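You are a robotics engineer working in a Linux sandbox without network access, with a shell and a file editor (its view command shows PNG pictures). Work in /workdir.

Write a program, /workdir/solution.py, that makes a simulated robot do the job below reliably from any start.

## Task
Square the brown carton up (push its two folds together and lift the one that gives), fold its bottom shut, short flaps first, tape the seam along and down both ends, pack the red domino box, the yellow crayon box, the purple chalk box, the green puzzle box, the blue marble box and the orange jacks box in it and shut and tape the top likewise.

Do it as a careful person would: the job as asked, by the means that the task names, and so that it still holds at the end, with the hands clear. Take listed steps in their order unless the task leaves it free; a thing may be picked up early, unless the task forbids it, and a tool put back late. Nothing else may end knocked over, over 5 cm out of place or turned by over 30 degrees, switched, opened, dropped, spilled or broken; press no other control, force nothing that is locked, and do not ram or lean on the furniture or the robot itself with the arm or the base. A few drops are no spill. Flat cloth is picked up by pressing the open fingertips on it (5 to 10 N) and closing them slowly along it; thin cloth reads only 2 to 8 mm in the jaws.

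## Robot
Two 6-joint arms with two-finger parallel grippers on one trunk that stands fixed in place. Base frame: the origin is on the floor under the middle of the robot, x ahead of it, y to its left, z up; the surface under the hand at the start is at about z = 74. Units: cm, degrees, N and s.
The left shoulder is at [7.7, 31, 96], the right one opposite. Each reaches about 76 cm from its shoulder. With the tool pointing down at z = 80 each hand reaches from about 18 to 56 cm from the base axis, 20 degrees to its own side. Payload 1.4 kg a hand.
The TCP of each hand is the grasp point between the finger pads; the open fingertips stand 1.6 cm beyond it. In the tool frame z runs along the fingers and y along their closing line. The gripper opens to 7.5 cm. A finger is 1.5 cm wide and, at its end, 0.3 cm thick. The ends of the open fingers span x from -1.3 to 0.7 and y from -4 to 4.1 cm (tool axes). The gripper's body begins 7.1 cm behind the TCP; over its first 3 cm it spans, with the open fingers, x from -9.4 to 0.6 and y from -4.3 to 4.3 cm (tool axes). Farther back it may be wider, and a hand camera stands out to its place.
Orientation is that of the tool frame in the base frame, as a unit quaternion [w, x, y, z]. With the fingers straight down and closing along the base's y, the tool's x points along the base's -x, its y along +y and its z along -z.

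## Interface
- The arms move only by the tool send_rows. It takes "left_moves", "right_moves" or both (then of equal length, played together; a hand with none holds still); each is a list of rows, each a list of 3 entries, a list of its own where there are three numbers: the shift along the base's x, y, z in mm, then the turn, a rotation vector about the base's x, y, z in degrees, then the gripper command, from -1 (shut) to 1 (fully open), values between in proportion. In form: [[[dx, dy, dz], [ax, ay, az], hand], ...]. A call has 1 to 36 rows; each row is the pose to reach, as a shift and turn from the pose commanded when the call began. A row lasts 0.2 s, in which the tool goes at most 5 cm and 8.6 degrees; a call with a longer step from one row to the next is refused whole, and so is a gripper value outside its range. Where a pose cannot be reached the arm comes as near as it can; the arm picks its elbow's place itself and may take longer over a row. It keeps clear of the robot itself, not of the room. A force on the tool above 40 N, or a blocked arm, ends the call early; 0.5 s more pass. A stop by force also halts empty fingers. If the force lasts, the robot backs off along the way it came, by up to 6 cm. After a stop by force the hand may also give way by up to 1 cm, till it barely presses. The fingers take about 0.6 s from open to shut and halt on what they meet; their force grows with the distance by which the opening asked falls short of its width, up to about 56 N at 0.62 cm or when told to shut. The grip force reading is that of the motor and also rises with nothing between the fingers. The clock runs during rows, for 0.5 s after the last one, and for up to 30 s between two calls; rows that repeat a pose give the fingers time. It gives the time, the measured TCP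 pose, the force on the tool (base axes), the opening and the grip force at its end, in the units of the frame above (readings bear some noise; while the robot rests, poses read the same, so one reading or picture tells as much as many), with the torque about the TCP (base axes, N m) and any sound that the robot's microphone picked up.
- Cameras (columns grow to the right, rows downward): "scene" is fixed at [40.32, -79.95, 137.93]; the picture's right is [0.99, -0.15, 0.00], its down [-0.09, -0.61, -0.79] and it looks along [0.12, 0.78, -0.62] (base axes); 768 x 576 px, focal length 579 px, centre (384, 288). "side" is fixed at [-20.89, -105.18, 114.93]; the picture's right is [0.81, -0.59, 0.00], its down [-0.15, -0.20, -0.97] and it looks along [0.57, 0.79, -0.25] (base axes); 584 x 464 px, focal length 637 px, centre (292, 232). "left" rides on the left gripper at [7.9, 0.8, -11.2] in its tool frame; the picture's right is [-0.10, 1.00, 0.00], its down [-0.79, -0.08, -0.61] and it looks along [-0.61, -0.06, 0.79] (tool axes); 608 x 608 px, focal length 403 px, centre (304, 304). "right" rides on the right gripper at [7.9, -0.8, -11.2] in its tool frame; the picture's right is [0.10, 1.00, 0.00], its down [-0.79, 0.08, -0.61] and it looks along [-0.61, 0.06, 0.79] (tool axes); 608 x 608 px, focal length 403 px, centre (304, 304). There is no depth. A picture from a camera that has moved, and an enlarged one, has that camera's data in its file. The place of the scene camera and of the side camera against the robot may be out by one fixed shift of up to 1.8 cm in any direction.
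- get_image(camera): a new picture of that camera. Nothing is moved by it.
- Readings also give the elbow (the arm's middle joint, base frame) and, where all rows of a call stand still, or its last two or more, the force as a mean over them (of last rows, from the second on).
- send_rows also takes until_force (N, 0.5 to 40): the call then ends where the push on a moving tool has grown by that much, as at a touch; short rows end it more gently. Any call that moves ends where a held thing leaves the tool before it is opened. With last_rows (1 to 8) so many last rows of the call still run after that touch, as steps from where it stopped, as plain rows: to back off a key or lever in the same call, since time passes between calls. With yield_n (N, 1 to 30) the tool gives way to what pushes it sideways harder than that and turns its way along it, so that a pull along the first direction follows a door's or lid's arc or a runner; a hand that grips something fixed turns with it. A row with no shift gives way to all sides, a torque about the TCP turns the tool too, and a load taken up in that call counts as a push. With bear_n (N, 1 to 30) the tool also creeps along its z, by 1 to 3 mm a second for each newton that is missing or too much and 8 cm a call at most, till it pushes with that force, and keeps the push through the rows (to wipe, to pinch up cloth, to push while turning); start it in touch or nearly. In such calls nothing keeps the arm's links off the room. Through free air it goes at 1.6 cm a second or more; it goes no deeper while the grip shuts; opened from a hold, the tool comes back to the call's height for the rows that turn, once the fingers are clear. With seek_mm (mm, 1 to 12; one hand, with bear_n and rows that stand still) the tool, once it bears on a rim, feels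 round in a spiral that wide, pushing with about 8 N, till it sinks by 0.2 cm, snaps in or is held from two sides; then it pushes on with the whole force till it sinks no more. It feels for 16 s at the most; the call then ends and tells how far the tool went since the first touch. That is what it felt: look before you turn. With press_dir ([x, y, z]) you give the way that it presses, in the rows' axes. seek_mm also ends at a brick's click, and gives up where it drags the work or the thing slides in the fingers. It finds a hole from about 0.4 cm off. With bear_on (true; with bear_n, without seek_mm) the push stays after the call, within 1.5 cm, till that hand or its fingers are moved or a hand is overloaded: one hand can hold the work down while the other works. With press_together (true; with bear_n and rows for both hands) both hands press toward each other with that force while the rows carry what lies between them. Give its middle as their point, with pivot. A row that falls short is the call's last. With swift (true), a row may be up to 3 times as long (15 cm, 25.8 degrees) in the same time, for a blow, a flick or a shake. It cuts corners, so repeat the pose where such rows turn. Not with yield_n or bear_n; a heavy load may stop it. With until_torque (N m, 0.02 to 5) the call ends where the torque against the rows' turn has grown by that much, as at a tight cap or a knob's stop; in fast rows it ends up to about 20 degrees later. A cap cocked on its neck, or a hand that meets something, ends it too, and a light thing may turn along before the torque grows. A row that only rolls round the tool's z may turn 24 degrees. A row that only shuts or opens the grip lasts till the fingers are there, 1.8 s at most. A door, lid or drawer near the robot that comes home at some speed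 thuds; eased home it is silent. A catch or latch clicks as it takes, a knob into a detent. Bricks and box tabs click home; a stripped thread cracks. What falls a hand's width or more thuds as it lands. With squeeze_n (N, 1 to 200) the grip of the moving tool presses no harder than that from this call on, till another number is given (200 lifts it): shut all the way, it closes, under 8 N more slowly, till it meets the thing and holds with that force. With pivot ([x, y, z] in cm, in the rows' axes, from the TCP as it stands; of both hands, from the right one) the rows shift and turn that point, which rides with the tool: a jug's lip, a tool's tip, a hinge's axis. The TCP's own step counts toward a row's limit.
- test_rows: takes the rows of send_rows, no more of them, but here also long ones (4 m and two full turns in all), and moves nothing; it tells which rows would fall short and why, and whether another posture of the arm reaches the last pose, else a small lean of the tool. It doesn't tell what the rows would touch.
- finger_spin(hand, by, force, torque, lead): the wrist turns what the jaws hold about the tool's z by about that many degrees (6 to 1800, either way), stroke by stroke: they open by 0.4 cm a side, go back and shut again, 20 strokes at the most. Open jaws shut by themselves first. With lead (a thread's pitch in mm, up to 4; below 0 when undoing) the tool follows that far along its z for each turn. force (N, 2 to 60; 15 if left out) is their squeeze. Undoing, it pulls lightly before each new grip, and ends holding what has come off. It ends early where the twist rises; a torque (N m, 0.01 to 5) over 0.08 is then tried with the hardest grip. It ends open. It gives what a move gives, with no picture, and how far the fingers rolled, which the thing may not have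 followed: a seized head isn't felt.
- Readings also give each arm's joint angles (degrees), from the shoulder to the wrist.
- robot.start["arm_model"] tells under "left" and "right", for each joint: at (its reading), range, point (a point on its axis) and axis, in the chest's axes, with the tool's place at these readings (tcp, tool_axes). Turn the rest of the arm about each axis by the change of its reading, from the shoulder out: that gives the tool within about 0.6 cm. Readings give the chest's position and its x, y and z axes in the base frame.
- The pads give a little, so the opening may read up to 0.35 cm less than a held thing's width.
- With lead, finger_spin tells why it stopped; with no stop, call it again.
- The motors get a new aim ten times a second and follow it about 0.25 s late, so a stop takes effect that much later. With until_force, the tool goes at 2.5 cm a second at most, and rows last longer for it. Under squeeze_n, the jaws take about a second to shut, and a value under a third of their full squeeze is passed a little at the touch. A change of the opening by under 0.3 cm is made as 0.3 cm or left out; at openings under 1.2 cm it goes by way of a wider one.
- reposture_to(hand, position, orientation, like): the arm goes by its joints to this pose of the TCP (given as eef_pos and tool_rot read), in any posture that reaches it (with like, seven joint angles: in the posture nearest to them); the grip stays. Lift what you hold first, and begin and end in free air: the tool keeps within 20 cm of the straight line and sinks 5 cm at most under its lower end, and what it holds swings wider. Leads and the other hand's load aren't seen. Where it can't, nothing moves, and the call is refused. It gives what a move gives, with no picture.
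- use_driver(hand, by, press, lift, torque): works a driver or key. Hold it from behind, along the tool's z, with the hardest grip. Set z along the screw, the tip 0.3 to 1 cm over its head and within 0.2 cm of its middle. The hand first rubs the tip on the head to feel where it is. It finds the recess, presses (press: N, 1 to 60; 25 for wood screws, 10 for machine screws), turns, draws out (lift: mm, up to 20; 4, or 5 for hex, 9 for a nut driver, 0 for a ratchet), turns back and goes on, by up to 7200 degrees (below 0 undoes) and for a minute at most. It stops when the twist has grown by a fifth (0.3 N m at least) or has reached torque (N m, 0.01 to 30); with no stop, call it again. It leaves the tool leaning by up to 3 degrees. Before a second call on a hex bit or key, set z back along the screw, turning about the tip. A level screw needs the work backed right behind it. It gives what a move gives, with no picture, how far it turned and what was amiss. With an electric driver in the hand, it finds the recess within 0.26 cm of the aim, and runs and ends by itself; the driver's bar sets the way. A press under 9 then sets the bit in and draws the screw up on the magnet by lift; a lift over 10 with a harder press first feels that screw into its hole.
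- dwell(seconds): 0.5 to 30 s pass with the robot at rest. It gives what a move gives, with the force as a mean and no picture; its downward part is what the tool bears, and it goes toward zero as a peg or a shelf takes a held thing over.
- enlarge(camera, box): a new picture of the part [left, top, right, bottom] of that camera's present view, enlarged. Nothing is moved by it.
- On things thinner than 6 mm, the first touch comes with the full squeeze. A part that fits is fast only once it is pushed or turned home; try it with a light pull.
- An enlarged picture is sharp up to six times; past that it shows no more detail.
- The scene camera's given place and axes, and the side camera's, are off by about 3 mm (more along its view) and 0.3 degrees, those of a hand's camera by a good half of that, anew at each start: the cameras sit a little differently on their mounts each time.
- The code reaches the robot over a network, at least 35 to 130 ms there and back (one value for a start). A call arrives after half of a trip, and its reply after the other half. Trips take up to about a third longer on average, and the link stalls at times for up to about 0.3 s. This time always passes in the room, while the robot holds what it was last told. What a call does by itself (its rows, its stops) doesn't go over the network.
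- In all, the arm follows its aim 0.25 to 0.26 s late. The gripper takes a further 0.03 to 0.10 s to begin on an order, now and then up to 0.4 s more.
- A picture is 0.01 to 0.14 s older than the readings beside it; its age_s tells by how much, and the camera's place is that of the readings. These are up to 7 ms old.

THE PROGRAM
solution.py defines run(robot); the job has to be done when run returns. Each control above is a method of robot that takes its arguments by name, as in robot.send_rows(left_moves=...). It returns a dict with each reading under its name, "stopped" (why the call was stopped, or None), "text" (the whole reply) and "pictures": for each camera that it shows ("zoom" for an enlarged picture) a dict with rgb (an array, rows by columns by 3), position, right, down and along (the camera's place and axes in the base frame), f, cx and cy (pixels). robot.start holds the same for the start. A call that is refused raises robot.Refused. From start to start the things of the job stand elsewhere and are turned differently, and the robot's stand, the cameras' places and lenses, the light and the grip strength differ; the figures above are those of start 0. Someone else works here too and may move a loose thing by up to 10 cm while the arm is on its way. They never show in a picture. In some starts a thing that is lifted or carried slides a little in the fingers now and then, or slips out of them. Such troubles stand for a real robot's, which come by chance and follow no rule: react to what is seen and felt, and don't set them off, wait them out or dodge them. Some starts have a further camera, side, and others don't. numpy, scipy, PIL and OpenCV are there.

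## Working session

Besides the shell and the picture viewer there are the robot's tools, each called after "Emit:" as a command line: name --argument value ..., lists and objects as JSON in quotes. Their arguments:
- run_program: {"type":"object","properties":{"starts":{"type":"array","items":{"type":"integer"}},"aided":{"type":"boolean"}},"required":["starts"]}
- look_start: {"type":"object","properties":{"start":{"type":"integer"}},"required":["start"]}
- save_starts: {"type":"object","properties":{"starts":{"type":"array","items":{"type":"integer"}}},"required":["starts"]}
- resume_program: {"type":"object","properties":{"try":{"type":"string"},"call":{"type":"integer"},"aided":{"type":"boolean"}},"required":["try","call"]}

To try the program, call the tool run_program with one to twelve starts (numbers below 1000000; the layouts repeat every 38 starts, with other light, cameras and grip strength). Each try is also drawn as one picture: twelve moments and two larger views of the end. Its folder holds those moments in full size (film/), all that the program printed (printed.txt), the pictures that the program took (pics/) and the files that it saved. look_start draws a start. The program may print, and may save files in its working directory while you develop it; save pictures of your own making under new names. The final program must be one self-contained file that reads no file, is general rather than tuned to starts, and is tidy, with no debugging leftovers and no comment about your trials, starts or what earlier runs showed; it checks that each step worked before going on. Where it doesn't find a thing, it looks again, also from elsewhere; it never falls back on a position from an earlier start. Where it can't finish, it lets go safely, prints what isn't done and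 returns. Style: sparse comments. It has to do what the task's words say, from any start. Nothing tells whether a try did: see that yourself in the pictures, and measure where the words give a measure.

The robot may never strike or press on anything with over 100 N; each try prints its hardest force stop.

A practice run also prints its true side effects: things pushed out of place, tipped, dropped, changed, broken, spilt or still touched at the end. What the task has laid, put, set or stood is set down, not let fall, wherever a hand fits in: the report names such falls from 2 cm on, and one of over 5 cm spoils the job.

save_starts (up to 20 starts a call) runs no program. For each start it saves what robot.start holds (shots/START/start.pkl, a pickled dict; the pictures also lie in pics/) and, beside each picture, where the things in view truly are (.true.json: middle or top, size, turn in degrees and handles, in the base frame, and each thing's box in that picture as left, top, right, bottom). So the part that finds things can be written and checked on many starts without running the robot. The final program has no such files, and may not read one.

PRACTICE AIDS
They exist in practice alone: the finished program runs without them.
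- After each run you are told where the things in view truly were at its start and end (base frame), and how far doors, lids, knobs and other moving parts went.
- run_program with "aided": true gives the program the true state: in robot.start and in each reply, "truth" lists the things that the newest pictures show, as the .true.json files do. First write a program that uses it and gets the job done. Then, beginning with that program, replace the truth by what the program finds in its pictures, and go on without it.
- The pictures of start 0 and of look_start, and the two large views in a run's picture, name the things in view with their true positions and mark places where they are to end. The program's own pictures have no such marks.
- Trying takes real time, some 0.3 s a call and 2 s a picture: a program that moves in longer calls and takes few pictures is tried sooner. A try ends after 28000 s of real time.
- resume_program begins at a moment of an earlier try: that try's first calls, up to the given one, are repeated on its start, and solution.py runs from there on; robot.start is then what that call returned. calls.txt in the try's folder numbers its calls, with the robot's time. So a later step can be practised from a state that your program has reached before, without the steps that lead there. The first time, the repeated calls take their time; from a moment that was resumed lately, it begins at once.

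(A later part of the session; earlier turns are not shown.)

```bash
cd /workdir; cat src2/g_hand.py
```

```text
# ---------------------------------------------------------------- handling

POSTURES = np.array([aim(leaning(rot(Z, way) @ X, lean), rot(Z, spin) @ X) for lean in (0, 15, 30, 45, 60)
                     for way in range(0, 360 if lean else 1, 30) for spin in range(5, 365, 30)])
TOY_SQUEEZE, TOY_WEIGHT, GUN_WEIGHT = 18, 1.2, 4.5


def both(function, *args, **options):
    return {h: function(h, *args, **options) for h in HANDS}


def each(value):
    return {h: value for h in HANDS}


def backed(T, by=1.0):
    """The pose from which a grip is approached."""
    return shifted(T, by * (4.5 * Z - 3.5 * T[:3, 2]))


def toy_grip(size, flip, lean, along, depth):
    """The tool's pose in a toy's frame; the fingers lean away from the camera's side, and reach depth below its top."""
    R = rot(Z, flip) @ aim(leaning(X, lean), -X)
    corner = vec(0.7 if lean > 0 else -1.3, 0, 1.6)
    p = reaching((along, 0, 0), R, vec(-0.3, 0, 1.2))[:3, 3] * (1, 1, 0)
    return pose(p + Z * (max(size[2] - depth, 0.4) - (R @ corner)[2]), R)


class Handler(Lookout):
    """Takes things, puts them down and slides the carton."""

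    def clearance(self, pts, but=()):
        """How far the points keep from the things."""
        near = [(s, T) for name, (s, T) in self.things.items()
                if name not in but and np.linalg.norm(pts - T[:3, 3], axis=1).min() < (12 if name in TOYS else 40)]
        return min([s.clearance(apply(inv(T), pts)).min() for s, T in near], default=9.0)

    def ease(self, hand, T, opening, but=()):
        """How well the hand can come to this grip: at least 0 if it can, and 1 with room to spare."""
        arm, stations = self.bot.arm[hand], [T, backed(T, 0.4), backed(T)]
        reach = arm.margin(T, stations[2]) - 2
        if reach < 0:
            return reach - 9
        pts = np.vstack([apply(U, outline(opening)) for U in stations[:2]])
        body = pts[np.tile(outline(opening)[:, 2] < -3, 2)]
        return min(1.0, reach / 8, self.clearance(pts, but) - 0.25, body[:, 2].min() - TABLE - 1.5)

    def take(self, hand, name, plan, squeeze, width, weight):
        """Grips a thing and lifts it a little. plan() gives the grip in its frame, the opening, and the grip's skew."""
        bot, arm = self.bot, self.bot.arm[hand]
        for _ in range(5):
            grip, opening, skew = plan()
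            shape, T = self.things[name]
            bot.jaws(**{hand: opening}, rows=2)
            bot.make_way(hand, T @ skew @ grip)
            bot.travel(hand, backed(T @ skew @ grip))
            bot.settle(hand, tries=1)
            seen = locate([bot.view(hand)], shape, T, 1.5, 10)
            if not seen.sure:
                self.find(name)
                continue
            self.things[name] = shape, seen.T
            if gap(seen.T, T)[0] > 1.2 or gap(seen.T, T)[1] > 8:
                continue
            goal = seen.T @ skew @ grip
            bot.move(**{hand: backed(goal, 0.5)})
            bot.settle(hand, within=0.15)
            bot.move(**{hand: goal}, step=1.0)
            bot.settle(hand, within=0.3, tries=2 * int(bot.miss(hand)[2] < 1.0))
            if np.linalg.norm(bot.miss(hand)) < 0.9:
                bot.jaws(**{hand: 0}, squeeze=squeeze, rows=7)
                if abs(bot.width(hand) - width + 0.1) < 0.5:
                    slid_by = inv(skew) @ inv(seen.T) @ bot.read(hand)
                    arm.carry(shape, shifted(grip, (slid_by[:3, 3] - grip[:3, 3]) * (1, 0, 1)), weight)
                    self.held[hand] = name, self.things.pop(name)[0]
                    bot.move(**{hand: shifted(goal, 3.5 * Z)}, step=1.2)
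                    return
                bot.jaws(**{hand: opening})
            bot.move(**{hand: backed(goal)})
            self.find(name)
        raise Failure(f"the {name} cannot be gripped")

    def release(self, hand, T, opening):
        """Lowers what the hand holds till it rests at T, and opens."""
        bot, arm = self.bot, self.bot.arm[hand]
        goal = T @ arm.grip
        bot.move(**{hand: shifted(goal, 1.5 * Z)}, step=1.5)
        bot.settle(hand, tries=2)
        bot.move(**{hand: goal}, step=0.5)
        arm.weight = 0.0
        bot.press(**{hand: -1.0 * Z}, rows=3)
        bot.press(**{hand: 0 * Z}, rows=1)
        bot.jaws(**{hand: opening}, rows=4)
        name, shape = self.held.pop(hand)
        self.things[name] = shape, T
        arm.carry()

    def put(self, hand, T, opening):
        bot, arm = self.bot, self.bot.arm[hand]
        goal = T @ arm.grip
        bot.make_way(hand, goal)
        bot.travel(hand, shifted(goal, 4.5 * Z), step=2.5)
        self.release(hand, T, opening)
        bot.move(**{hand: backed(goal)}, step=1.5)

    def find(self, name):
        if name == "gun":
            self.search(name, [GUN], HANDS[::-1])
            return
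        (a, b, c), before = TOYS[name], self.where(name)
        shapes = [toy(name, size) for size in ((a, b, c), (a, c, b), (b, c, a))]
        self.search(name, shapes, HANDS if before[1, 3] > 0 else HANDS[::-1])
        shape, T = self.things[name]
        self.things[name] = shape, slid(T, (0, 0, 180 * (T[:3, 0] @ before[:3, 0] < 0)))

    def find_dropped(self):
        """Looks for whatever has slipped out of a hand."""
        bot = self.bot
        bot.jaws(**{hand: 0 for hand in self.held})
        for hand, (name, shape) in list(self.held.items()):
            if bot.width(hand) < 1.0:
                T = bot.read(hand) @ inv(bot.arm[hand].grip)
                bot.arm[hand].carry()
                del self.held[hand]
                self.things[name] = shape, placed(T[0, 3], T[1, 3], yaw_of(T))
                bot.move(**{hand: shifted(bot.goal(hand), 5 * Z)})
                self.find(name)

    def toy_grips(self, hand, name):
        """Ways to grip the toy, the best first: their merit, the grip, the opening and the skew."""
        (shape, T), found = self.things[name], []
        size, arm = shape.size, self.bot.arm[hand]
        for twist, tilt in ((0, 0), (12, 0), (-12, 0), (0, 9), (0, -9), (12, 9), (-12, 9), (12, -9), (-12, -9)):
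            skew = pose(Z * 3 * sind(abs(tilt)), rot(Z, twist) @ rot(X, tilt))
            for flip, lean, along, depth in product((0, 180), (-15, 0, 15, 30, 42, 52), (0, -1, 1), (2.6, 1.6)):
                grip = toy_grip(size, flip, lean, along * (size[0] / 2 - 2.2), depth)
                if arm.margin(T @ skew @ grip) < 2:
                    continue
                for spare in (2.2, 1.3)[:1 + (twist == 0)]:
                    opening = min(7.5, size[1] + spare + abs(twist) / 20)
                    ease = self.ease(hand, T @ skew @ grip, opening, [name])
                    cost = abs(twist) / 30 + abs(tilt) / 20 + abs(lean) / 150 + 0.2 * abs(along) - 0.15 * (depth + spare)
                    if ease > -0.4:
                        found.append((min(ease, 0.7) * (1 if ease > 0 else 5) - cost, grip, opening, skew))
            if len(found) > 30 and max(f[0] for f in found) > 1:
                break
        return sorted(found, key=lambda f: -f[0])

    def poking(self, hand, points, but):
        """The hand's poses, all turned alike, with a shut fingertip on each of the points; or None."""
        arm = self.bot.arm[hand]
        away = unit((np.mean(points, 0) - arm.base) * (1, 1, 0))
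        for least, lean, spin in product((5, 0.5), (20, 32, 42, 50, 56, 62), (0, 80, -80)):
            R = aim(leaning(away, lean), rot(Z, spin) @ -away)
            poses = [reaching(p, R, vec(0.7 * cosd(spin), 0, 1.6)) for p in points]
            body = np.vstack([apply(T, outline(0.0)[outline(0.0)[:, 2] < -3]) for T in poses])
            if arm.margin(*poses, shifted(poses[0], 2.5 * Z)) > least:
                if body[:, 2].min() > TABLE + 2 and self.clearance(body, but) > 0.8:
                    return poses
        return None

    def drag(self, paths, force):
        """Presses the fingertips down on something, and draws it along by their friction."""
        bot = self.bot
        bot.move(**{h: shifted(path[0], 1.3 * Z) for h, path in paths.items()})
        bot.settle(*paths, tries=1)
        bot.move(**{h: path[0] for h, path in paths.items()}, push={h: -force * Z for h in paths}, rows=4)
        bot.move(**{h: path[1:] + path[-1:] for h, path in paths.items()}, step=0.9)
        lags = {h: -bot.miss(h) * (1, 1, 0) for h in paths}
        bot.move(**{h: shifted(path[-1], lags[h]) for h, path in paths.items()}, rows=3)
        bot.move(**{h: path[-1] for h, path in paths.items()}, rows=2)
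        bot.move(**{h: shifted(path[-1], 4.5 * Z) for h, path in paths.items()}, push={h: 0 * Z for h in paths}, rows=5)

    def draw_near(self, name):
        """Drags a toy closer that lies beyond a grip."""
        bot, (shape, T) = self.bot, self.things[name]
        hand = min(HANDS, key=lambda h: np.linalg.norm(bot.arm[h].base - T[:3, 3]))
        home = unit((bot.arm[hand].base - T[:3, 3]) * (1, 1, 0))
        ways = [far * rot(Z, a) @ home for far in (9, 6) for a in (0, 25, -25, 50, -50)]
        way = max(ways, key=lambda d: min(2.0, *(self.clearance(self.corners(name) + t * d, [name]) for t in (0.5, 1))))
        top = T[:3, 3] + shape.size[2] * Z + 0.8 * home
        path = self.poking(hand, [top, top + way], [name])
        expect(path, f"the {name} box is out of reach")
        bot.jaws(**{hand: 0}, rows=2)
        bot.make_way(hand, path[0])
        bot.travel(hand, shifted(path[0], 4 * Z + 3 * home))
        self.drag({hand: path}, 4)
        self.things[name] = shape, shifted(T, way)
        self.find(name)

    def free_places(self, name, xs, ys, yaws, zones=()):
        """Poses on the table for a thing, each with its distance from the others and from the zones."""
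        shape, places = self.things[name][0], []
        rim = shape.rows[::2, 0]
        for x, y, yaw in product(xs, ys, yaws):
            T = placed(x, y, yaw)
            pts = apply(T, rim)
            if self.table.inset(pts) > 1.0 and all(zone.outside(pts).min() > 0.7 for zone in zones):
                places.append((self.clearance(pts, [name]), T))
        return places

    def move_toy(self, name, places):
        """Brings a toy to the first of these places that a hand can serve."""
        for _ in range(6):
            options = sorted(((g[0] + 0.2 * (h == "left"), h, *g[1:]) for h in HANDS for g in self.toy_grips(h, name)),
                             key=lambda o: -o[0])[:40]
            choice = next(((o, T) for least in (0.7, 0) for first in (options[:8], options[8:]) for T in places()
                           for o in first if self.ease(o[1], T @ o[2], o[3], [name]) >= least), None)
            if choice is None:
                self.draw_near(name)
                continue
            (_, hand, grip, opening, skew), target = choice
            planned = self.things[name]

            def plan():
                off = gap(self.where(name), planned[1])
                if self.things[name][0] is not planned[0] or off[0] > 1.2 or off[1] > 8:
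                    raise Moved(f"the {name} box has moved")
                return grip, opening, skew

            try:
                self.take(hand, name, plan, TOY_SQUEEZE, planned[0].size[1], TOY_WEIGHT)
                return self.put(hand, target, opening)
            except Moved:
                pass
            except Slipped:
                self.find_dropped()
        raise Failure(f"the {name} box cannot be moved")

    def approach(self, **poses):
        """Brings the hands near the carton, and makes sure that it is still where it was."""
        self.bot.make_way(*next(iter(poses.items())))
        for hand, T in poses.items():
            self.bot.travel(hand, T)
        shape, T = self.things["carton"]
        views = [self.bot.view("scene", T[:3, 3] + shape.middle * Z, 28)] + [self.bot.view(h) for h in poses]
        near, far = locate(views, shape, T, 1, 4), locate(views, shape, T, 10, 12)
        if far.count > 40 and far.score > 0.15 and far.share > 0.28 and far.merit > near.merit - 0.05:
            if gap(T, far.T)[0] > 1.6 or gap(T, far.T)[1] > 5:
                self.things["carton"] = shape, far.T
                raise Moved("the carton has moved")

    def lay_out(self, place):
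        """Drags the flat carton to a place, with its length across the robot."""
        for _ in range(8):
            T = self.where("carton")
            turn = wrap(-90 - yaw_of(T))
            if np.linalg.norm(T[:2, 3] - place) < 2 and abs(turn) < 5:
                return
            frames = [blend(T, placed(*place, yaw_of(T) + np.clip(turn, -65, 65)), t) for t in np.linspace(0, 1, 7)]
            for bearing in (125, 100, 145):
                way = frames[3][:3, :3].T @ rot(Z, bearing) @ X
                paths = {h: self.poking(h, [apply(F, r * way + 0.9 * Z) for F in frames], ["carton"])
                         for h, r in (("left", 10), ("right", -8.5))}
                if all(paths.values()):
                    break
            expect(all(paths.values()), "the hands cannot reach the carton")
            self.bot.jaws(left=0, right=0, rows=2)
            self.approach(**{h: shifted(path[0], 4.5 * Z) for h, path in paths.items()})
            self.drag(paths, 3.5)
            self.things["carton"] = FLAT, frames[-1]
            self.see_carton(reach=3, turn=12, free=HANDS)
        raise Failure("the carton does not slide")

    def fingering(self, hand, frames, normal, half, height):
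        """The hand's poses, one for each frame of the carton, with a fingertip on the middle of this face."""
        arm, top = self.bot.arm[hand], self.things["carton"][0].corners[:, 2].max()
        pts = outline(0.0) - FINGERTIP
        far = np.linalg.norm(pts, axis=1)
        middle = blend(frames[0], frames[-1], 0.5)
        choices = []
        for follow in (1.0, 0.5, 0.0)[:1 + 2 * (gap(frames[0], frames[-1])[1] > 10)]:
            poses, scores = [], []
            for T in frames:
                R = rot(Z, (1 - follow) * wrap(yaw_of(middle) - yaw_of(T))) @ POSTURES
                p = pts @ R.transpose(0, 2, 1)
                z = p[..., 2] + height
                out = -np.where((far < 2.5) & (z < top), p @ normal, 9).min(1)
                room = np.minimum(np.maximum(p @ normal + out[:, None], z - top), z)
                scores.append((room / np.minimum(far, 9).clip(1))[:, far > 2.5].min(1))
                poses.append((R, np.outer(half + out, normal) + height * Z))
            for i, score in enumerate(np.min(scores, 0)):
                if score > 0.08:
                    choices.append((min(score, 0.4), [T @ reaching(p[i], R[i]) for T, (R, p) in zip(frames, poses)]))
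        best = (-np.inf, None)
        for score, path in sorted(choices, key=lambda c: -c[0]):
            if 50 * score + 15 < best[0]:
                break
            above = shifted(path[0], 5 * Z + 2.5 * frames[0][:3, :3] @ normal)
            merit = 50 * score + min(15, arm.margin(path[0], path[-1])) - 3 * abs(path[0][2, 2] + 0.8)
            if merit > best[0] and arm.margin(above, *path) > 2:
                qs = [arm.ik(T)[0] for T in path]
                room = min(self.clearance(apply(T, outline(0.0)), ["carton"]) for T in path)
                trunk = min(distance(arm.balls(q)[:45], TRUNK) for q in qs)
                if np.abs(np.diff(qs, axis=0)).max() < 60 and trunk > 1:
                    best = max(best, (merit + 10 * min(0, room - 1), path), key=lambda b: b[0])
        return best[1]

    def clamp(self, normal, goal):
        """One stroke: presses the fingertips on two opposite faces and takes the carton to the goal."""
        bot, (shape, T) = self.bot, self.things["carton"]
        half = (vec(LONG, WIDE, 0) + BOARD) @ np.abs(normal)
        count = 1 + int(np.ceil(max(gap(T, goal)[1] / 23, gap(T, goal)[0] / 12, 1)))
        frames = [blend(T, goal, t) for t in np.linspace(0, 1, count)]
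        normals = {"left": normal, "right": -normal}
        paths = {h: self.fingering(h, frames, n, half, shape.middle - 0.7) for h, n in normals.items()}
        if not all(paths.values()):
            return False

        def outward(hand, i):
            return frames[i][:3, :3] @ normals[hand]

        def hands(i, out, up=0.0):
            return {h: shifted(paths[h][i], out * outward(h, i) + up * Z) for h in HANDS}

        def squeeze(i):
            return {h: -6 * outward(h, i) for h in HANDS}

        bot.jaws(left=0, right=0, rows=2)
        self.approach(**hands(0, 2.5, 5))
        bot.move(**hands(0, 1.5), step=1.5)
        bot.settle(*HANDS)
        bot.move(**hands(0, 0), push=squeeze(0), rows=6)
        out = np.mean([bot.miss(h) @ outward(h, 0) for h in HANDS])
        for i in range(1, count if abs(out) < 1.3 else 0):
            bot.move(**hands(i, out), push=squeeze(i), step=1.0, turn=4)
        i = -1 if abs(out) < 1.3 else 0
        bot.move(**hands(i, out + 0.5), push=each(0 * Z), rows=4)
        bot.move(**{h: [hands(i, 2.5)[h], hands(i, 3.5, 5)[h]] for h in HANDS}, step=1.5)
        self.things["carton"] = shape, frames[i]
        self.see_carton(reach=3, turn=12, free=HANDS)
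        return True

    def slide(self, place, turn=0.0, within=(1.5, 4.0)):
        """Slides the carton to a place, with its length across the robot; turn adds a half turn."""
        shape, T = self.things["carton"]
        turn += wrap(-90 - yaw_of(T), 180)
        for _ in range(10):
            T = self.where("carton")
            if np.linalg.norm(T[:2, 3] - place) < within[0] and abs(turn) < within[1]:
                self.things["carton"] = shape, T if T[1, 0] < 0 else slid(T, (0, 0, 180))
                return
            strokes = []
            for normal, most in product((X, Y, -X, -Y), (46, 32, 18)):
                bearing = wrap(yaw_of(T) + atand(normal[1], normal[0]) - 90)
                step = np.clip(bearing + turn, -most, most) - bearing
                if abs(bearing) < 62 and (abs(turn - step) < max(abs(turn) - 8, 0.1) or abs(turn) < within[1]):
                    strokes.append((abs(turn - step) + abs(bearing) / 10, normal, step))
            strokes.sort(key=lambda s: s[0])
            goals = [(n, placed(*(T[:2, 3] + t * (place - T[:2, 3])), yaw_of(T) + step))
                     for t in (1, 0.5) for _, n, step in strokes]
            expect(any(self.clamp(*g) for g in goals), "the hands cannot reach round the carton")
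            turn -= wrap(yaw_of(self.where("carton")) - yaw_of(T))
        raise Failure("the carton does not slide")
```

```bash
cd /workdir; cat src2/a_kin.py src2/c_things.py
```

```text
import re
from functools import lru_cache
from itertools import product

import cv2
import numpy as np
from scipy import ndimage
from scipy.optimize import least_squares
from scipy.spatial.transform import Rotation

# ---------------------------------------------------------------- geometry

X, Y, Z = np.eye(3)
TABLE = 74.0
HANDS = ("left", "right")
OTHER = {"left": "right", "right": "left"}
DOWN = np.diag([-1.0, 1.0, -1.0])
Q_LOW = np.array([-148.0, -88, 2, -88, 2, -118])
Q_HIGH = np.array([173.0, 118, 175, 88, 178, 118])
UPPER, FORE, FORE_BEND, WRIST = 26.4, 25.224, 13.76, 7.4
TCP_FROM_WRIST = np.array([4.4, 0, 16.63])
STIFFNESS = np.array([80.0, 80, 80, 10, 10, 10])  # N m/rad
STICTION = np.array([0.3, 1.2, 0.7, 0.9, 1.1, 1.0])  # degrees
FINGERTIP = np.array([0, 0, 1.6])


class Failure(Exception):
    pass


class Moved(Failure):
    pass


class Slipped(Failure):
    pass


def expect(condition, complaint):
    if not condition:
        raise Failure(complaint)


def vec(*a):
    return np.array(a, float)


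def unit(v):
    return np.asarray(v, float) / (np.linalg.norm(v) + 1e-12)


def sind(a):
    return np.sin(np.radians(a))


def cosd(a):
    return np.cos(np.radians(a))


def atand(y, x):
    return np.degrees(np.arctan2(y, x))


def wrap(a, period=360.0):
    return (a + period / 2) % period - period / 2


def rot(axis, deg):
    return cv2.Rodrigues(unit(axis) * np.radians(deg))[0]


def from_rotvec(deg):
    return cv2.Rodrigues(np.radians(np.asarray(deg, float)))[0]


def to_rotvec(R):
    return np.degrees(Rotation.from_matrix(R).as_rotvec())


def pose(p=(0, 0, 0), R=np.eye(3)):
    T = np.eye(4)
    T[:3, :3], T[:3, 3] = R, p
    return T


def inv(T):
    return pose(-T[:3, :3].T @ T[:3, 3], T[:3, :3].T)


def apply(T, pts):
    return np.asarray(pts, float) @ T[:3, :3].T + T[:3, 3]


def shifted(T, d):
    return pose(T[:3, 3] + d, T[:3, :3])


def turned(T, R, about):
    return pose(about + R @ (T[:3, 3] - about), R @ T[:3, :3])


def blend(A, B, t):
    turn = to_rotvec(B[:3, :3] @ A[:3, :3].T)
    return pose(A[:3, 3] + t * (B[:3, 3] - A[:3, 3]), from_rotvec(turn * t) @ A[:3, :3])


def gap(A, B):
    return np.linalg.norm(A[:3, 3] - B[:3, 3]), np.linalg.norm(to_rotvec(B[:3, :3] @ A[:3, :3].T))


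def aim(z, x):
    """Tool axes with the fingers along z and the camera's side as near to x as can be."""
    z = unit(z)
    y = unit(np.cross(z, x))
    return np.column_stack([np.cross(y, z), y, z])


def placed(x, y, yaw, z=TABLE):
    return pose((x, y, z), rot(Z, yaw))


def yaw_of(T):
    return atand(T[1, 0], T[0, 0])


def nudged(T, x):
    """The pose after a shift (cm) and a turn (degrees) in its own axes."""
    return T @ pose(x[:3], from_rotvec(x[3:6]))


def leaning(toward, deg):
    """The direction that points down, tilted by deg toward a level direction."""
    return -Z * cosd(deg) + np.asarray(toward, float) * sind(deg)


def reaching(p, R, point=FINGERTIP):
    """The pose with the axes R that puts a point of the tool at p."""
    return pose(np.asarray(p, float) - R @ point, R)


class Linkage:
    """An arm's kinematics, with the errors of its joints' zeros and of its place."""

    def __init__(self, hand):
        self.side = 1.0 if hand == "left" else -1.0
        self.offset, self.shift = np.zeros(6), np.zeros(3)

    @property
    def base(self):
        return vec(6, 30 * self.side, 96) + self.shift

    def chain(self, q):
        """Shoulder, elbow, wrist pitch joint, wrist centre and the tool's pose."""
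        s, q = self.side, q + self.offset
        yaw = rot(Z, -s * q[0])
        shoulder = self.base + 2 * yaw[:, 0]
        elbow = shoulder + UPPER * yaw @ vec(sind(q[1]), 0, cosd(q[1]))
        a = q[1] + q[2] - FORE_BEND
        pitch = elbow + FORE * yaw @ vec(sind(a), 0, cosd(a))
        Rp = yaw @ rot(Y, q[1] + q[2] + q[3] - 180)
        wrist = pitch - WRIST * Rp[:, 2]
        R = Rp @ rot(X, s * (q[4] - 90)) @ rot(Z, s * q[5]) @ DOWN
        return shoulder, elbow, pitch, wrist, pose(wrist + R @ TCP_FROM_WRIST, R)

    def fk(self, q):
        return self.chain(q)[4]

    def ik(self, T):
        """Joint angles, and their margin in degrees to the nearest limit (negative: out of reach)."""
        s = self.side
        w = T[:3, 3] - T[:3, :3] @ TCP_FROM_WRIST - self.base
        yaw = atand(w[1], w[0])
        M = rot(Z, -yaw) @ T[:3, :3] @ DOWN
        roll = -np.degrees(np.arcsin(np.clip(M[1, 2], -1, 1)))
        pitch, spin = atand(M[0, 2], M[2, 2]), atand(M[1, 0], M[1, 1])
        r, h = np.hypot(w[0], w[1]) - 2 + WRIST * sind(pitch), w[2] + WRIST * cosd(pitch)
        d = np.hypot(r, h)
        bend = np.degrees(np.arccos(np.clip((d * d - UPPER ** 2 - FORE ** 2) / (2 * UPPER * FORE), -1, 1)))
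        q2 = atand(r, h) - atand(FORE * sind(bend), UPPER + FORE * cosd(bend))
        q3 = bend + FORE_BEND
        q = vec(-s * yaw, q2, q3, pitch + 180 - q2 - q3, 90 + s * roll, s * spin) - self.offset
        return q, min((q - Q_LOW).min(), (Q_HIGH - q).min(), 6 * (UPPER + FORE - 0.4 - d))

    def margin(self, *poses):
        return min(self.ik(T)[1] for T in poses)

    def give(self, q, force, point):
        """The degrees by which the joints give while they exert this force at a point of the tool."""
        s = self.side
        shoulder, elbow, pitch, wrist, T = self.chain(q)
        across = rot(Z, -s * q[0])[:, 1]
        axes = [-s * Z, across, across, across, s * np.cross(across, unit(pitch - wrist)), -s * T[:3, 2]]
        places = [self.base, shoulder, elbow, pitch, wrist, wrist]
        torque = np.einsum("ij,ij->i", axes, np.cross(apply(T, point) - places, force)) / 100
        return np.degrees(torque / STIFFNESS)

    def eased(self, T, point=FINGERTIP, margin=3.0):
        """The pose, pitched about a point of the tool by as little as its reach asks for."""
        p = apply(T, point)
        across = np.cross(Z, apply(T, -TCP_FROM_WRIST) - self.base)
        best = None
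        for deg in sorted(np.arange(-30, 61.0), key=abs):
            U = turned(T, rot(across, -deg), p)
            m = self.margin(U)
            if m >= margin:
                return U
            if best is None or m > best[0] + 0.2:
                best = m, U
        return best[1]


# ---------------------------------------------------------------- the things

LONG, WIDE, BOARD, FLAP, HINGE = 11.0, 7.5, 0.35, 7.62, 4.57


def panels(wall, bottom, top, frame):
    """The carton's boards. In the frame, at its middle, x runs along the long walls and y to its top."""
    lean, parts = WIDE * vec(cosd(wall), 0, sind(wall)), []
    folds = [-LONG * X - lean, LONG * X - lean, LONG * X + lean, -LONG * X + lean]
    for i in range(4):
        a, b = folds[i], folds[(i + 1) % 4]
        half, hinge = np.linalg.norm(b - a) / 2, HINGE - BOARD * (i % 2)
        T = frame @ pose((a + b) / 2, np.column_stack([unit(b - a), Y, np.cross(unit(b - a), Y)]))
        parts.append(block((-half, half), (-hinge, hinge), (-BOARD, 0), "card", T))
        for end, angle in ((-1, bottom[i]), (1, top[i])):
            if angle is not None:
                F = T @ pose((0, end * hinge, -BOARD / 2), rot(X, end * angle))
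                parts.append(block((0.25 - half, half - 0.25), (0, end * FLAP), (-BOARD / 2, BOARD / 2), "card", F))
    return parts


OPEN, SHUT = (0, 0, 0, 0), (90, 90, 90, 90)


@lru_cache(maxsize=None)
def carton(roll, wall=90, bottom=OPEN, top=OPEN):
    """The carton on the table, rolled about its length: 0 on a long wall, -90 bottom up, 90 upright."""
    frame = pose(R=rot(X, roll))
    low = min(part.corners[:, 2].min() for part in panels(wall, bottom, top, frame))
    shape = Shape(panels(wall, bottom, top, shifted(frame, -low * Z)), 1.0)
    shape.middle, shape.roll, shape.wall = -low, roll, wall
    return shape


TOYS = {"red": (10, 4.8, 3.4), "yellow": (9.2, 5.2, 2.2), "purple": (8.5, 4.5, 2.6),
        "green": (7.5, 5.5, 3.6), "blue": (7, 5, 3.6), "orange": (6.2, 4.4, 3.0)}


@lru_cache(maxsize=None)
def toy(colour, size):
    shape = Shape([block((-size[0] / 2, size[0] / 2), (-size[1] / 2, size[1] / 2), (0, size[2]), colour)], 0.6)
    shape.size = size
    return shape


ROLLER, HANDLE = vec(10.9, -6.1, 3.2), vec(-8.6, -3.0, 2.3)
GUN = Shape([disc((0, 0), 5.4, (0.8, 5.6), "tape"), disc((0, 0), 3.65, (5.5, 5.65), "red"),
             block((-18.8, -5.8), (-4.1, -1.9), (1.7, 4.1), "red"), disc(ROLLER, 1.2, (0.8, 5.6), "black")], 0.7)
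SIGN = Shape([block((0, 0.4), (-21.1, 21.1), (0, 30.1), "white", pose(R=rot(Y, 30)))], 1.5)
```

```bash
cd /workdir; cat src2/f_look.py src2/h_gun.py
```

```text
# ---------------------------------------------------------------- finding things

# the colour that gives a thing away, its height and the size of its patch
MARKS = {"carton": ("card", 0.5, 20), "gun": ("tape", 4, 8), **{c: (c, 0.7 * s[2], 4) for c, s in TOYS.items()}}
BENCH = np.array([(x, y, TABLE + 2) for x in (32, 44, 56) for y in range(-50, 40, 12)], float)


class Lookout:
    """Knows where the things are."""

    def __init__(self, robot):
        self.bot = Bot(robot)
        self.things, self.held, self.table, self.table_views = self.bot.obstacles, {}, None, []

    def where(self, name):
        return self.things[name][1]

    def corners(self, name):
        shape, T = self.things[name]
        return apply(T, shape.corners)

    def glance(self, hand, target, away=34.0, side=None):
        """A view of the target from the hand's camera, or None if the arm cannot get one."""
        bot, arm, choices = self.bot, self.bot.arm[hand], []
        home, steep = (unit((arm.base - target) * (1, 1, 0)), 65) if side is None else (unit(side), 45)
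        for rise, bearing, far in product((75, 60, 45, 33), (0, -35, 35), (1, 1.3)):
            side = rot(Z, bearing) @ home
            T = watching(target, target + far * away * (side * cosd(rise) + Z * sind(rise)), side)
            q, margin = arm.ik(T)
            if margin > 5 and bot.room(hand, q) > 4:
                choices.append((abs(rise - steep) + abs(bearing) / 3 + 50 * far, T))
        if not choices:
            return None
        bot.travel(hand, min(choices, key=lambda c: c[0])[1])
        return bot.view(hand)

    def scan(self, view, name, shapes):
        """The best sighting of the thing among the patches of its colour, or None."""
        colour, height, size = MARKS[name]
        others = [(s, T) for n, (s, T) in self.things.items() if n in ("gun", "sign") and n != name]
        found = []
        for p in spots(view, colour, height, size, 4):
            taken = any(s.clearance(apply(inv(T), p + 2 * Z)) < 1 for s, T in others)
            if not taken and (name not in TOYS or self.table is None or self.table.inset([p]) > -4):
                found += [locate([view], shape, pose(p), 2 + size / 3, 90 if name in TOYS else 180) for shape in shapes]
        return max((s for s in found if s.sure), key=lambda s: s.merit, default=None)

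    def sweep(self, hands, near):
        """Views of the table: the scene camera's, then the hands', nearest first."""
        self.bot.stand_back(BENCH if near is None else near + 6 * np.vstack([np.eye(3), -np.eye(3)[:2]]))
        yield self.bot.view("scene", vec(46, 8, TABLE) if near is None else near, 32)
        yield self.bot.view("scene")
        targets = [(h, vec(x, y * self.bot.arm[h].side, TABLE)) for h in hands for y in (15, 55, 35, -5) for x in (42, 62)]
        if near is not None:
            targets = [(hands[0], near)] + sorted(targets, key=lambda t: np.linalg.norm(t[1] - near))
        for hand, target in targets:
            self.bot.stand_back(target[None], [h for h in HANDS if h != hand])
            view = self.glance(hand, target)
            if view:
                yield view

    def search(self, name, shapes, hands=HANDS):
        near = self.where(name)[:3, 3] if name in self.things else None
        for view in self.sweep(hands, near):
            seen = self.scan(view, name, shapes)
            if seen:
                self.things[name] = seen.shape, seen.T
                return view
        raise Failure(f"the {name} is not to be found")

    def see_carton(self, shapes=None, guess=None, reach=1.5, turn=5.0, free=(), views=()):
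        """Finds the carton near the guess, in the likeliest of these shapes. The free hands may go and look."""
        bot = self.bot
        shapes, guess = shapes or [self.things["carton"][0]], self.where("carton") if guess is None else guess
        middle = guess[:3, 3] + shapes[0].middle * Z
        bot.stand_back(apply(guess, shapes[0].corners[::3]), free)
        views = [bot.view("scene", middle, 21 + reach), *views]

        def best(reach, turn):
            return max((locate(views, shape, guess, reach, turn) for shape in shapes), key=lambda s: s.merit)

        seen = best(reach, turn)
        if not seen.sure or seen.share < 0.8 or seen.doubt > 0.15:
            idle = [h for h in HANDS if not np.any(bot.arm[h].push)]
            views += filter(None, (self.glance(h, middle, 40) if h in free else bot.view(h) for h in idle))
            seen = best(reach, turn)
        if not seen.fair:
            views[0] = bot.view("scene", middle, 36)
            seen = best(14, 45)
        expect(seen.fair, "the carton is not to be seen as it should be")
        self.things["carton"] = seen.shape, seen.T
        return views

    def calibrate(self):
        """Takes the flat carton as a target, to learn where the hands and the cameras truly are."""
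        bot = self.bot
        for _ in range(3):
            self.search("carton", [FLAT])
            bot.stand_back(self.corners("carton")[::3])
            T = self.where("carton")
            views = [bot.view("scene", T[:3, 3], 26)]
            sign = locate([bot.view("scene")], SIGN, pose(T[:3, 3] + 24 * X), 26, 45)
            if sign.sure:
                self.things["sign"] = SIGN, sign.T
            for hand in HANDS:
                for U in viewpoints(bot, hand, T[:3, 3], 8):
                    bot.travel(hand, U)
                    views.append(bot.view(hand))
                bot.stand_back(self.corners("carton")[::3], [hand])
            views.append(bot.view("scene", T[:3, 3], 26))
            fits = [(v, resect(v, FLAT, T, 2 if v.camera == "scene" else 6)) for v in views]
            fits = [(v, cov) for v, cov in fits if cov is not None]
            T, misfit = adjust(bot, fits, T)
            good = [v.camera for (v, _), m in zip(fits, misfit) if m < 6]
            if good.count("scene") == 2 and min(good.count(h) for h in HANDS) >= 5:
                break
        else:
            raise Failure("the cameras and the arms do not agree")
        for h, arm in bot.arm.items():
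            arm.goal, arm.turning = bot.read(h), bot.joints(h)
        for view in views:
            view.T = bot.lens(view)
        self.things["carton"], self.table_views = (FLAT, T), views[::2]

    def survey(self):
        bot = self.bot
        bot.stand_back(BENCH)
        whole, close = bot.view("scene"), bot.view("scene", vec(48, 14, TABLE), 30)
        if "sign" in self.things:
            self.things["sign"] = SIGN, locate([whole], SIGN, self.where("sign"), 4, 4).T
        looks = [self.glance("right", vec(x, y, TABLE), 40) for x, y in ((58, -58), (38, -62))]
        looks = [v for v in looks if v]
        self.table, self.table_views = Tabletop(self.table_views + [whole] + looks), []
        for name, views in [("gun", looks + [whole])] + [(colour, [close, whole]) for colour in TOYS]:
            shape = GUN if name == "gun" else toy(name, TOYS[name])
            seen = next(filter(None, (self.scan(v, name, [shape]) for v in views)), None)
            if seen:
                self.things[name] = shape, seen.T
            else:
                self.search(name, [shape], HANDS[::-1] if name == "gun" else HANDS)
        self.gun_home = self.where("gun")


# ---------------------------------------------------------------- the tape gun

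TAPING_GRIP = pose(HANDLE, aim(leaning(X, 15), X))
CARRYING_GRIPS = [reaching((along, HANDLE[1], 0.7), aim(leaning(way * X, lean), -X), vec(0.7 * (way > 0) - 1.3 * (way < 0), 0, 1.6))
                  for lean, way in ((15, 1), (28, 1), (40, 1), (50, 1), (0, 1), (15, -1)) for along in (-9.5, -11.5, -14)]


class Gunner(Handler):
    """Moves the tape gun, and lays tape with it."""

    def carrying_grip(self, *poses):
        for least in (0.5, 0):
            for grip in CARRYING_GRIPS:
                clear = GUN.parts[0].outside(apply(grip, outline(2.2))).min() > 0.3
                if clear and all(self.ease("right", T @ grip, 5.5, ["gun"]) >= least for T in poses):
                    return grip
        return None

    def move_gun(self, T):
        def plan():
            grip = self.carrying_grip(self.where("gun"), T)
            expect(grip is not None, "the tape gun is out of reach")
            return grip, 5.5, np.eye(4)

        self.take("right", "gun", plan, 200, 2.2, GUN_WEIGHT)
        self.put("right", T, 5.5)
        self.see_gun()

    def see_gun(self):
        seen = locate([self.bot.view("right")], GUN, self.where("gun"), 3, 15)
        if seen.sure:
            self.things["gun"] = GUN, seen.T
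        else:
            self.find("gun")

    def gun_ready(self, T, least=0.0):
        return (self.ease("right", T @ TAPING_GRIP, 5.5, ["gun"]) >= least
                and all(zone.outside(apply(T, GUN.corners)).min() > 0 for zone in self.zones))

    def stage_gun(self):
        """Lays the gun out of the way, turned so that the wrist can take it for taping."""
        for _ in range(3):
            now = self.where("gun")
            if self.gun_ready(now):
                return
            places = self.free_places("gun", np.arange(32, 66, 3), np.arange(-76, -44, 3), (10, 22, 35, -110, -125), self.zones)
            places.sort(key=lambda p: gap(p[1], now)[0] + gap(p[1], now)[1] / 8 - 3 * min(p[0], 4))
            T = next((T for least in (0.9, 0.3) for room, T in places
                      if room > 1.5 and self.gun_ready(T, least) and self.carrying_grip(now, T) is not None), None)
            expect(T is not None, "there is no place within reach for the tape gun")
            self.move_gun(T)
        raise Failure("the tape gun cannot be laid ready")

    def return_gun(self):
        for _ in range(3):
            off = gap(*(T @ pose((-4, -1, 0)) for T in (self.where("gun"), self.gun_home)))
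            if off[0] < 2 and off[1] < 10:
                return
            self.move_gun(self.gun_home)
        raise Failure("the tape gun is not back in its place")

    def pick_gun(self):
        def plan():
            if not self.gun_ready(self.where("gun")):
                raise Moved("the tape gun has moved")
            self.gun_rest = self.where("gun")
            return TAPING_GRIP, 5.5, np.eye(4)

        self.take("right", "gun", plan, 200, 2.2, GUN_WEIGHT)
        self.sit_gun(self.bot.arm["right"].grip)

    def sit_gun(self, grip):
        self.bot.arm["right"].carry(GUN, grip, GUN_WEIGHT, apply(inv(grip), ROLLER))

    def see_gun_held(self):
        """Sees how the gun, held upright, sits between the pads."""
        bot, arm = self.bot, self.bot.arm["right"]
        views = [bot.view("right")]
        tool = bot.read("right")
        guess = tool @ inv(arm.grip)
        views.append(bot.view("scene", guess[:3, 3], 20))

        def slip(T, x):
            return nudged(tool, x) @ inv(tool) @ T

        def fit(x, z, turn):
            start = slip(guess, vec(x, 0, z, 0, turn, 0))
            return Sighting(views, GUN, start, (1.2, 0.8, 0.5, 0.3, 0.2), slip, (0.5, 0.15, 0.5, 1.5, 5, 1.5))

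        seen = max((fit(*x) for x in product((0, -1.2, 1.2), (0, -0.8, 0.8), (0, -7, 7, -16, 16))),
                   key=lambda s: s.share + min(s.count, 80) / 200 - 0.01 * gap(s.T, guess)[1])
        expect(seen.share > 0.5 and seen.count > 25, "the tape gun is not to be seen in the hand")
        self.sit_gun(inv(seen.T) @ tool)

    def strip(self, B, force, midway):
        """Rolls tape up the right end wall and along the seam to past its middle. B lies amid the upper hinges."""
        bot, arm, u = self.bot, self.bot.arm["right"], B[:3, 0]
        wall, top, aside = LONG + BOARD + 0.9, 1.3, 0.0

        def roller_at(x, z, tilt):
            down, axle = leaning(-u, tilt), np.cross(u, Z)
            R = np.column_stack([down, np.cross(axle, down), axle])
            return reaching(apply(B, (x, aside, z)), R, ROLLER) @ arm.grip

        def go(x, z, tilt=12, push=(0, 0), step=0.6, rows=2, steer=0.6):
            nonlocal aside
            pushes = {"right": push[0] * u + push[1] * Z, "left": bot.arm["left"].push[2] * Z - 0.6 * push[0] * u}
            bot.move(right=roller_at(x, z, tilt), push=pushes, step=step, turn=4, rows=rows)
            at = apply(inv(B), bot.tip("right"))
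            aside = np.clip(aside - steer * at[1], -2, 2)
            return at

        def up_the_wall():
            go(wall + 2.5, -6.2, step=1.5, steer=0)
            bot.settle("right")
            bot.heard = ""
            at = go(wall, -6.2, push=(-1, 0))
            for z, share in ((-6.4, 0.6), (-6.4, 1), (-4.4, 1), (-2.5, 1), (-0.8, 1)):
                at = go(np.clip(at[0], wall - 2, wall + 2), z, push=(-share * force, share))
            expect(abs(at[0] - wall) < 2, "the roller is not on the carton's wall")
            return at[0]

        bot.travel("right", roller_at(wall + 6, -5, 12), step=2.5)
        self.see_gun_held()
        for shift in (0, 1.5, -3):
            B, aside = B @ pose(shift * Y), 0.0
            edge = up_the_wall()
            if "rip" in bot.heard:
                go(edge - 0.1, top - 0.9, push=(-3.5, 0))
                go(edge - 0.2, top + 1.1, push=(-0.5, 0))
                go(edge - 2.1, top + 0.9)
                at = go(edge - 2.1, top, push=(-1, -force - 1), rows=5)
                for x, tilt in ((8.5, 15), (6.5, 15), (4.5, 15), (2, 22), (0, 25), (-2, 25)):
                    expect(at[2] > -1.5, "the roller is not on the carton")
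                    if x == 2:
                        midway()
                    at = go(x, np.clip(at[2], top - 1, top + 1), tilt, push=(-1.5, -force - 2))
                go(at[0], at[2], 30, steer=0, rows=4)
                go(at[0], at[2] + 4, 35, steer=0, step=1)
                go(8, 10, 30, step=2, steer=0)
                break
            go(edge, -1, steer=0)
            go(edge + 2.5, -1, steer=0, step=1)
        go(19, 7, 20, step=2, steer=0)
        self.see_gun_held()

    def tape_seen(self, B, views):
        """How far tape runs from the top's right edge: down the end wall, and along the seam."""
        runs = []
        for way, normal, length in ((-Z, X, 7), (-X, Z, 21.5)):
            steps = np.arange(0.8, length, 0.5)
            line = apply(B, (LONG + BOARD) * X + steps[:, None, None] * way + np.outer((-4.5, -1.1, 1.1, 4.5), Y))
            taped = np.zeros(len(steps), bool)
            for view in views:
                if unit(apply(inv(B), view.T[:3, 3]) - LONG * X) @ normal > 0.15:
                    pixels = view.project(line)
                    tint = np.log(view.sample(view.rgb, pixels) + 0.01) @ (1, 0, -1)
                    card = np.where(view.sample(view.free, pixels[:, ::3]) > 0.99, tint[:, ::3], 9).min(1)
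                    middle = np.where(view.sample(view.free, pixels[:, 1:3]) > 0.99, tint[:, 1:3], 0).max(1)
                    taped |= (middle > card + 0.2) & (card > 0.1)
            bare = ~(taped[:-1] | taped[1:])
            runs.append(steps[np.append(bare, True).argmax()])
        return runs
```

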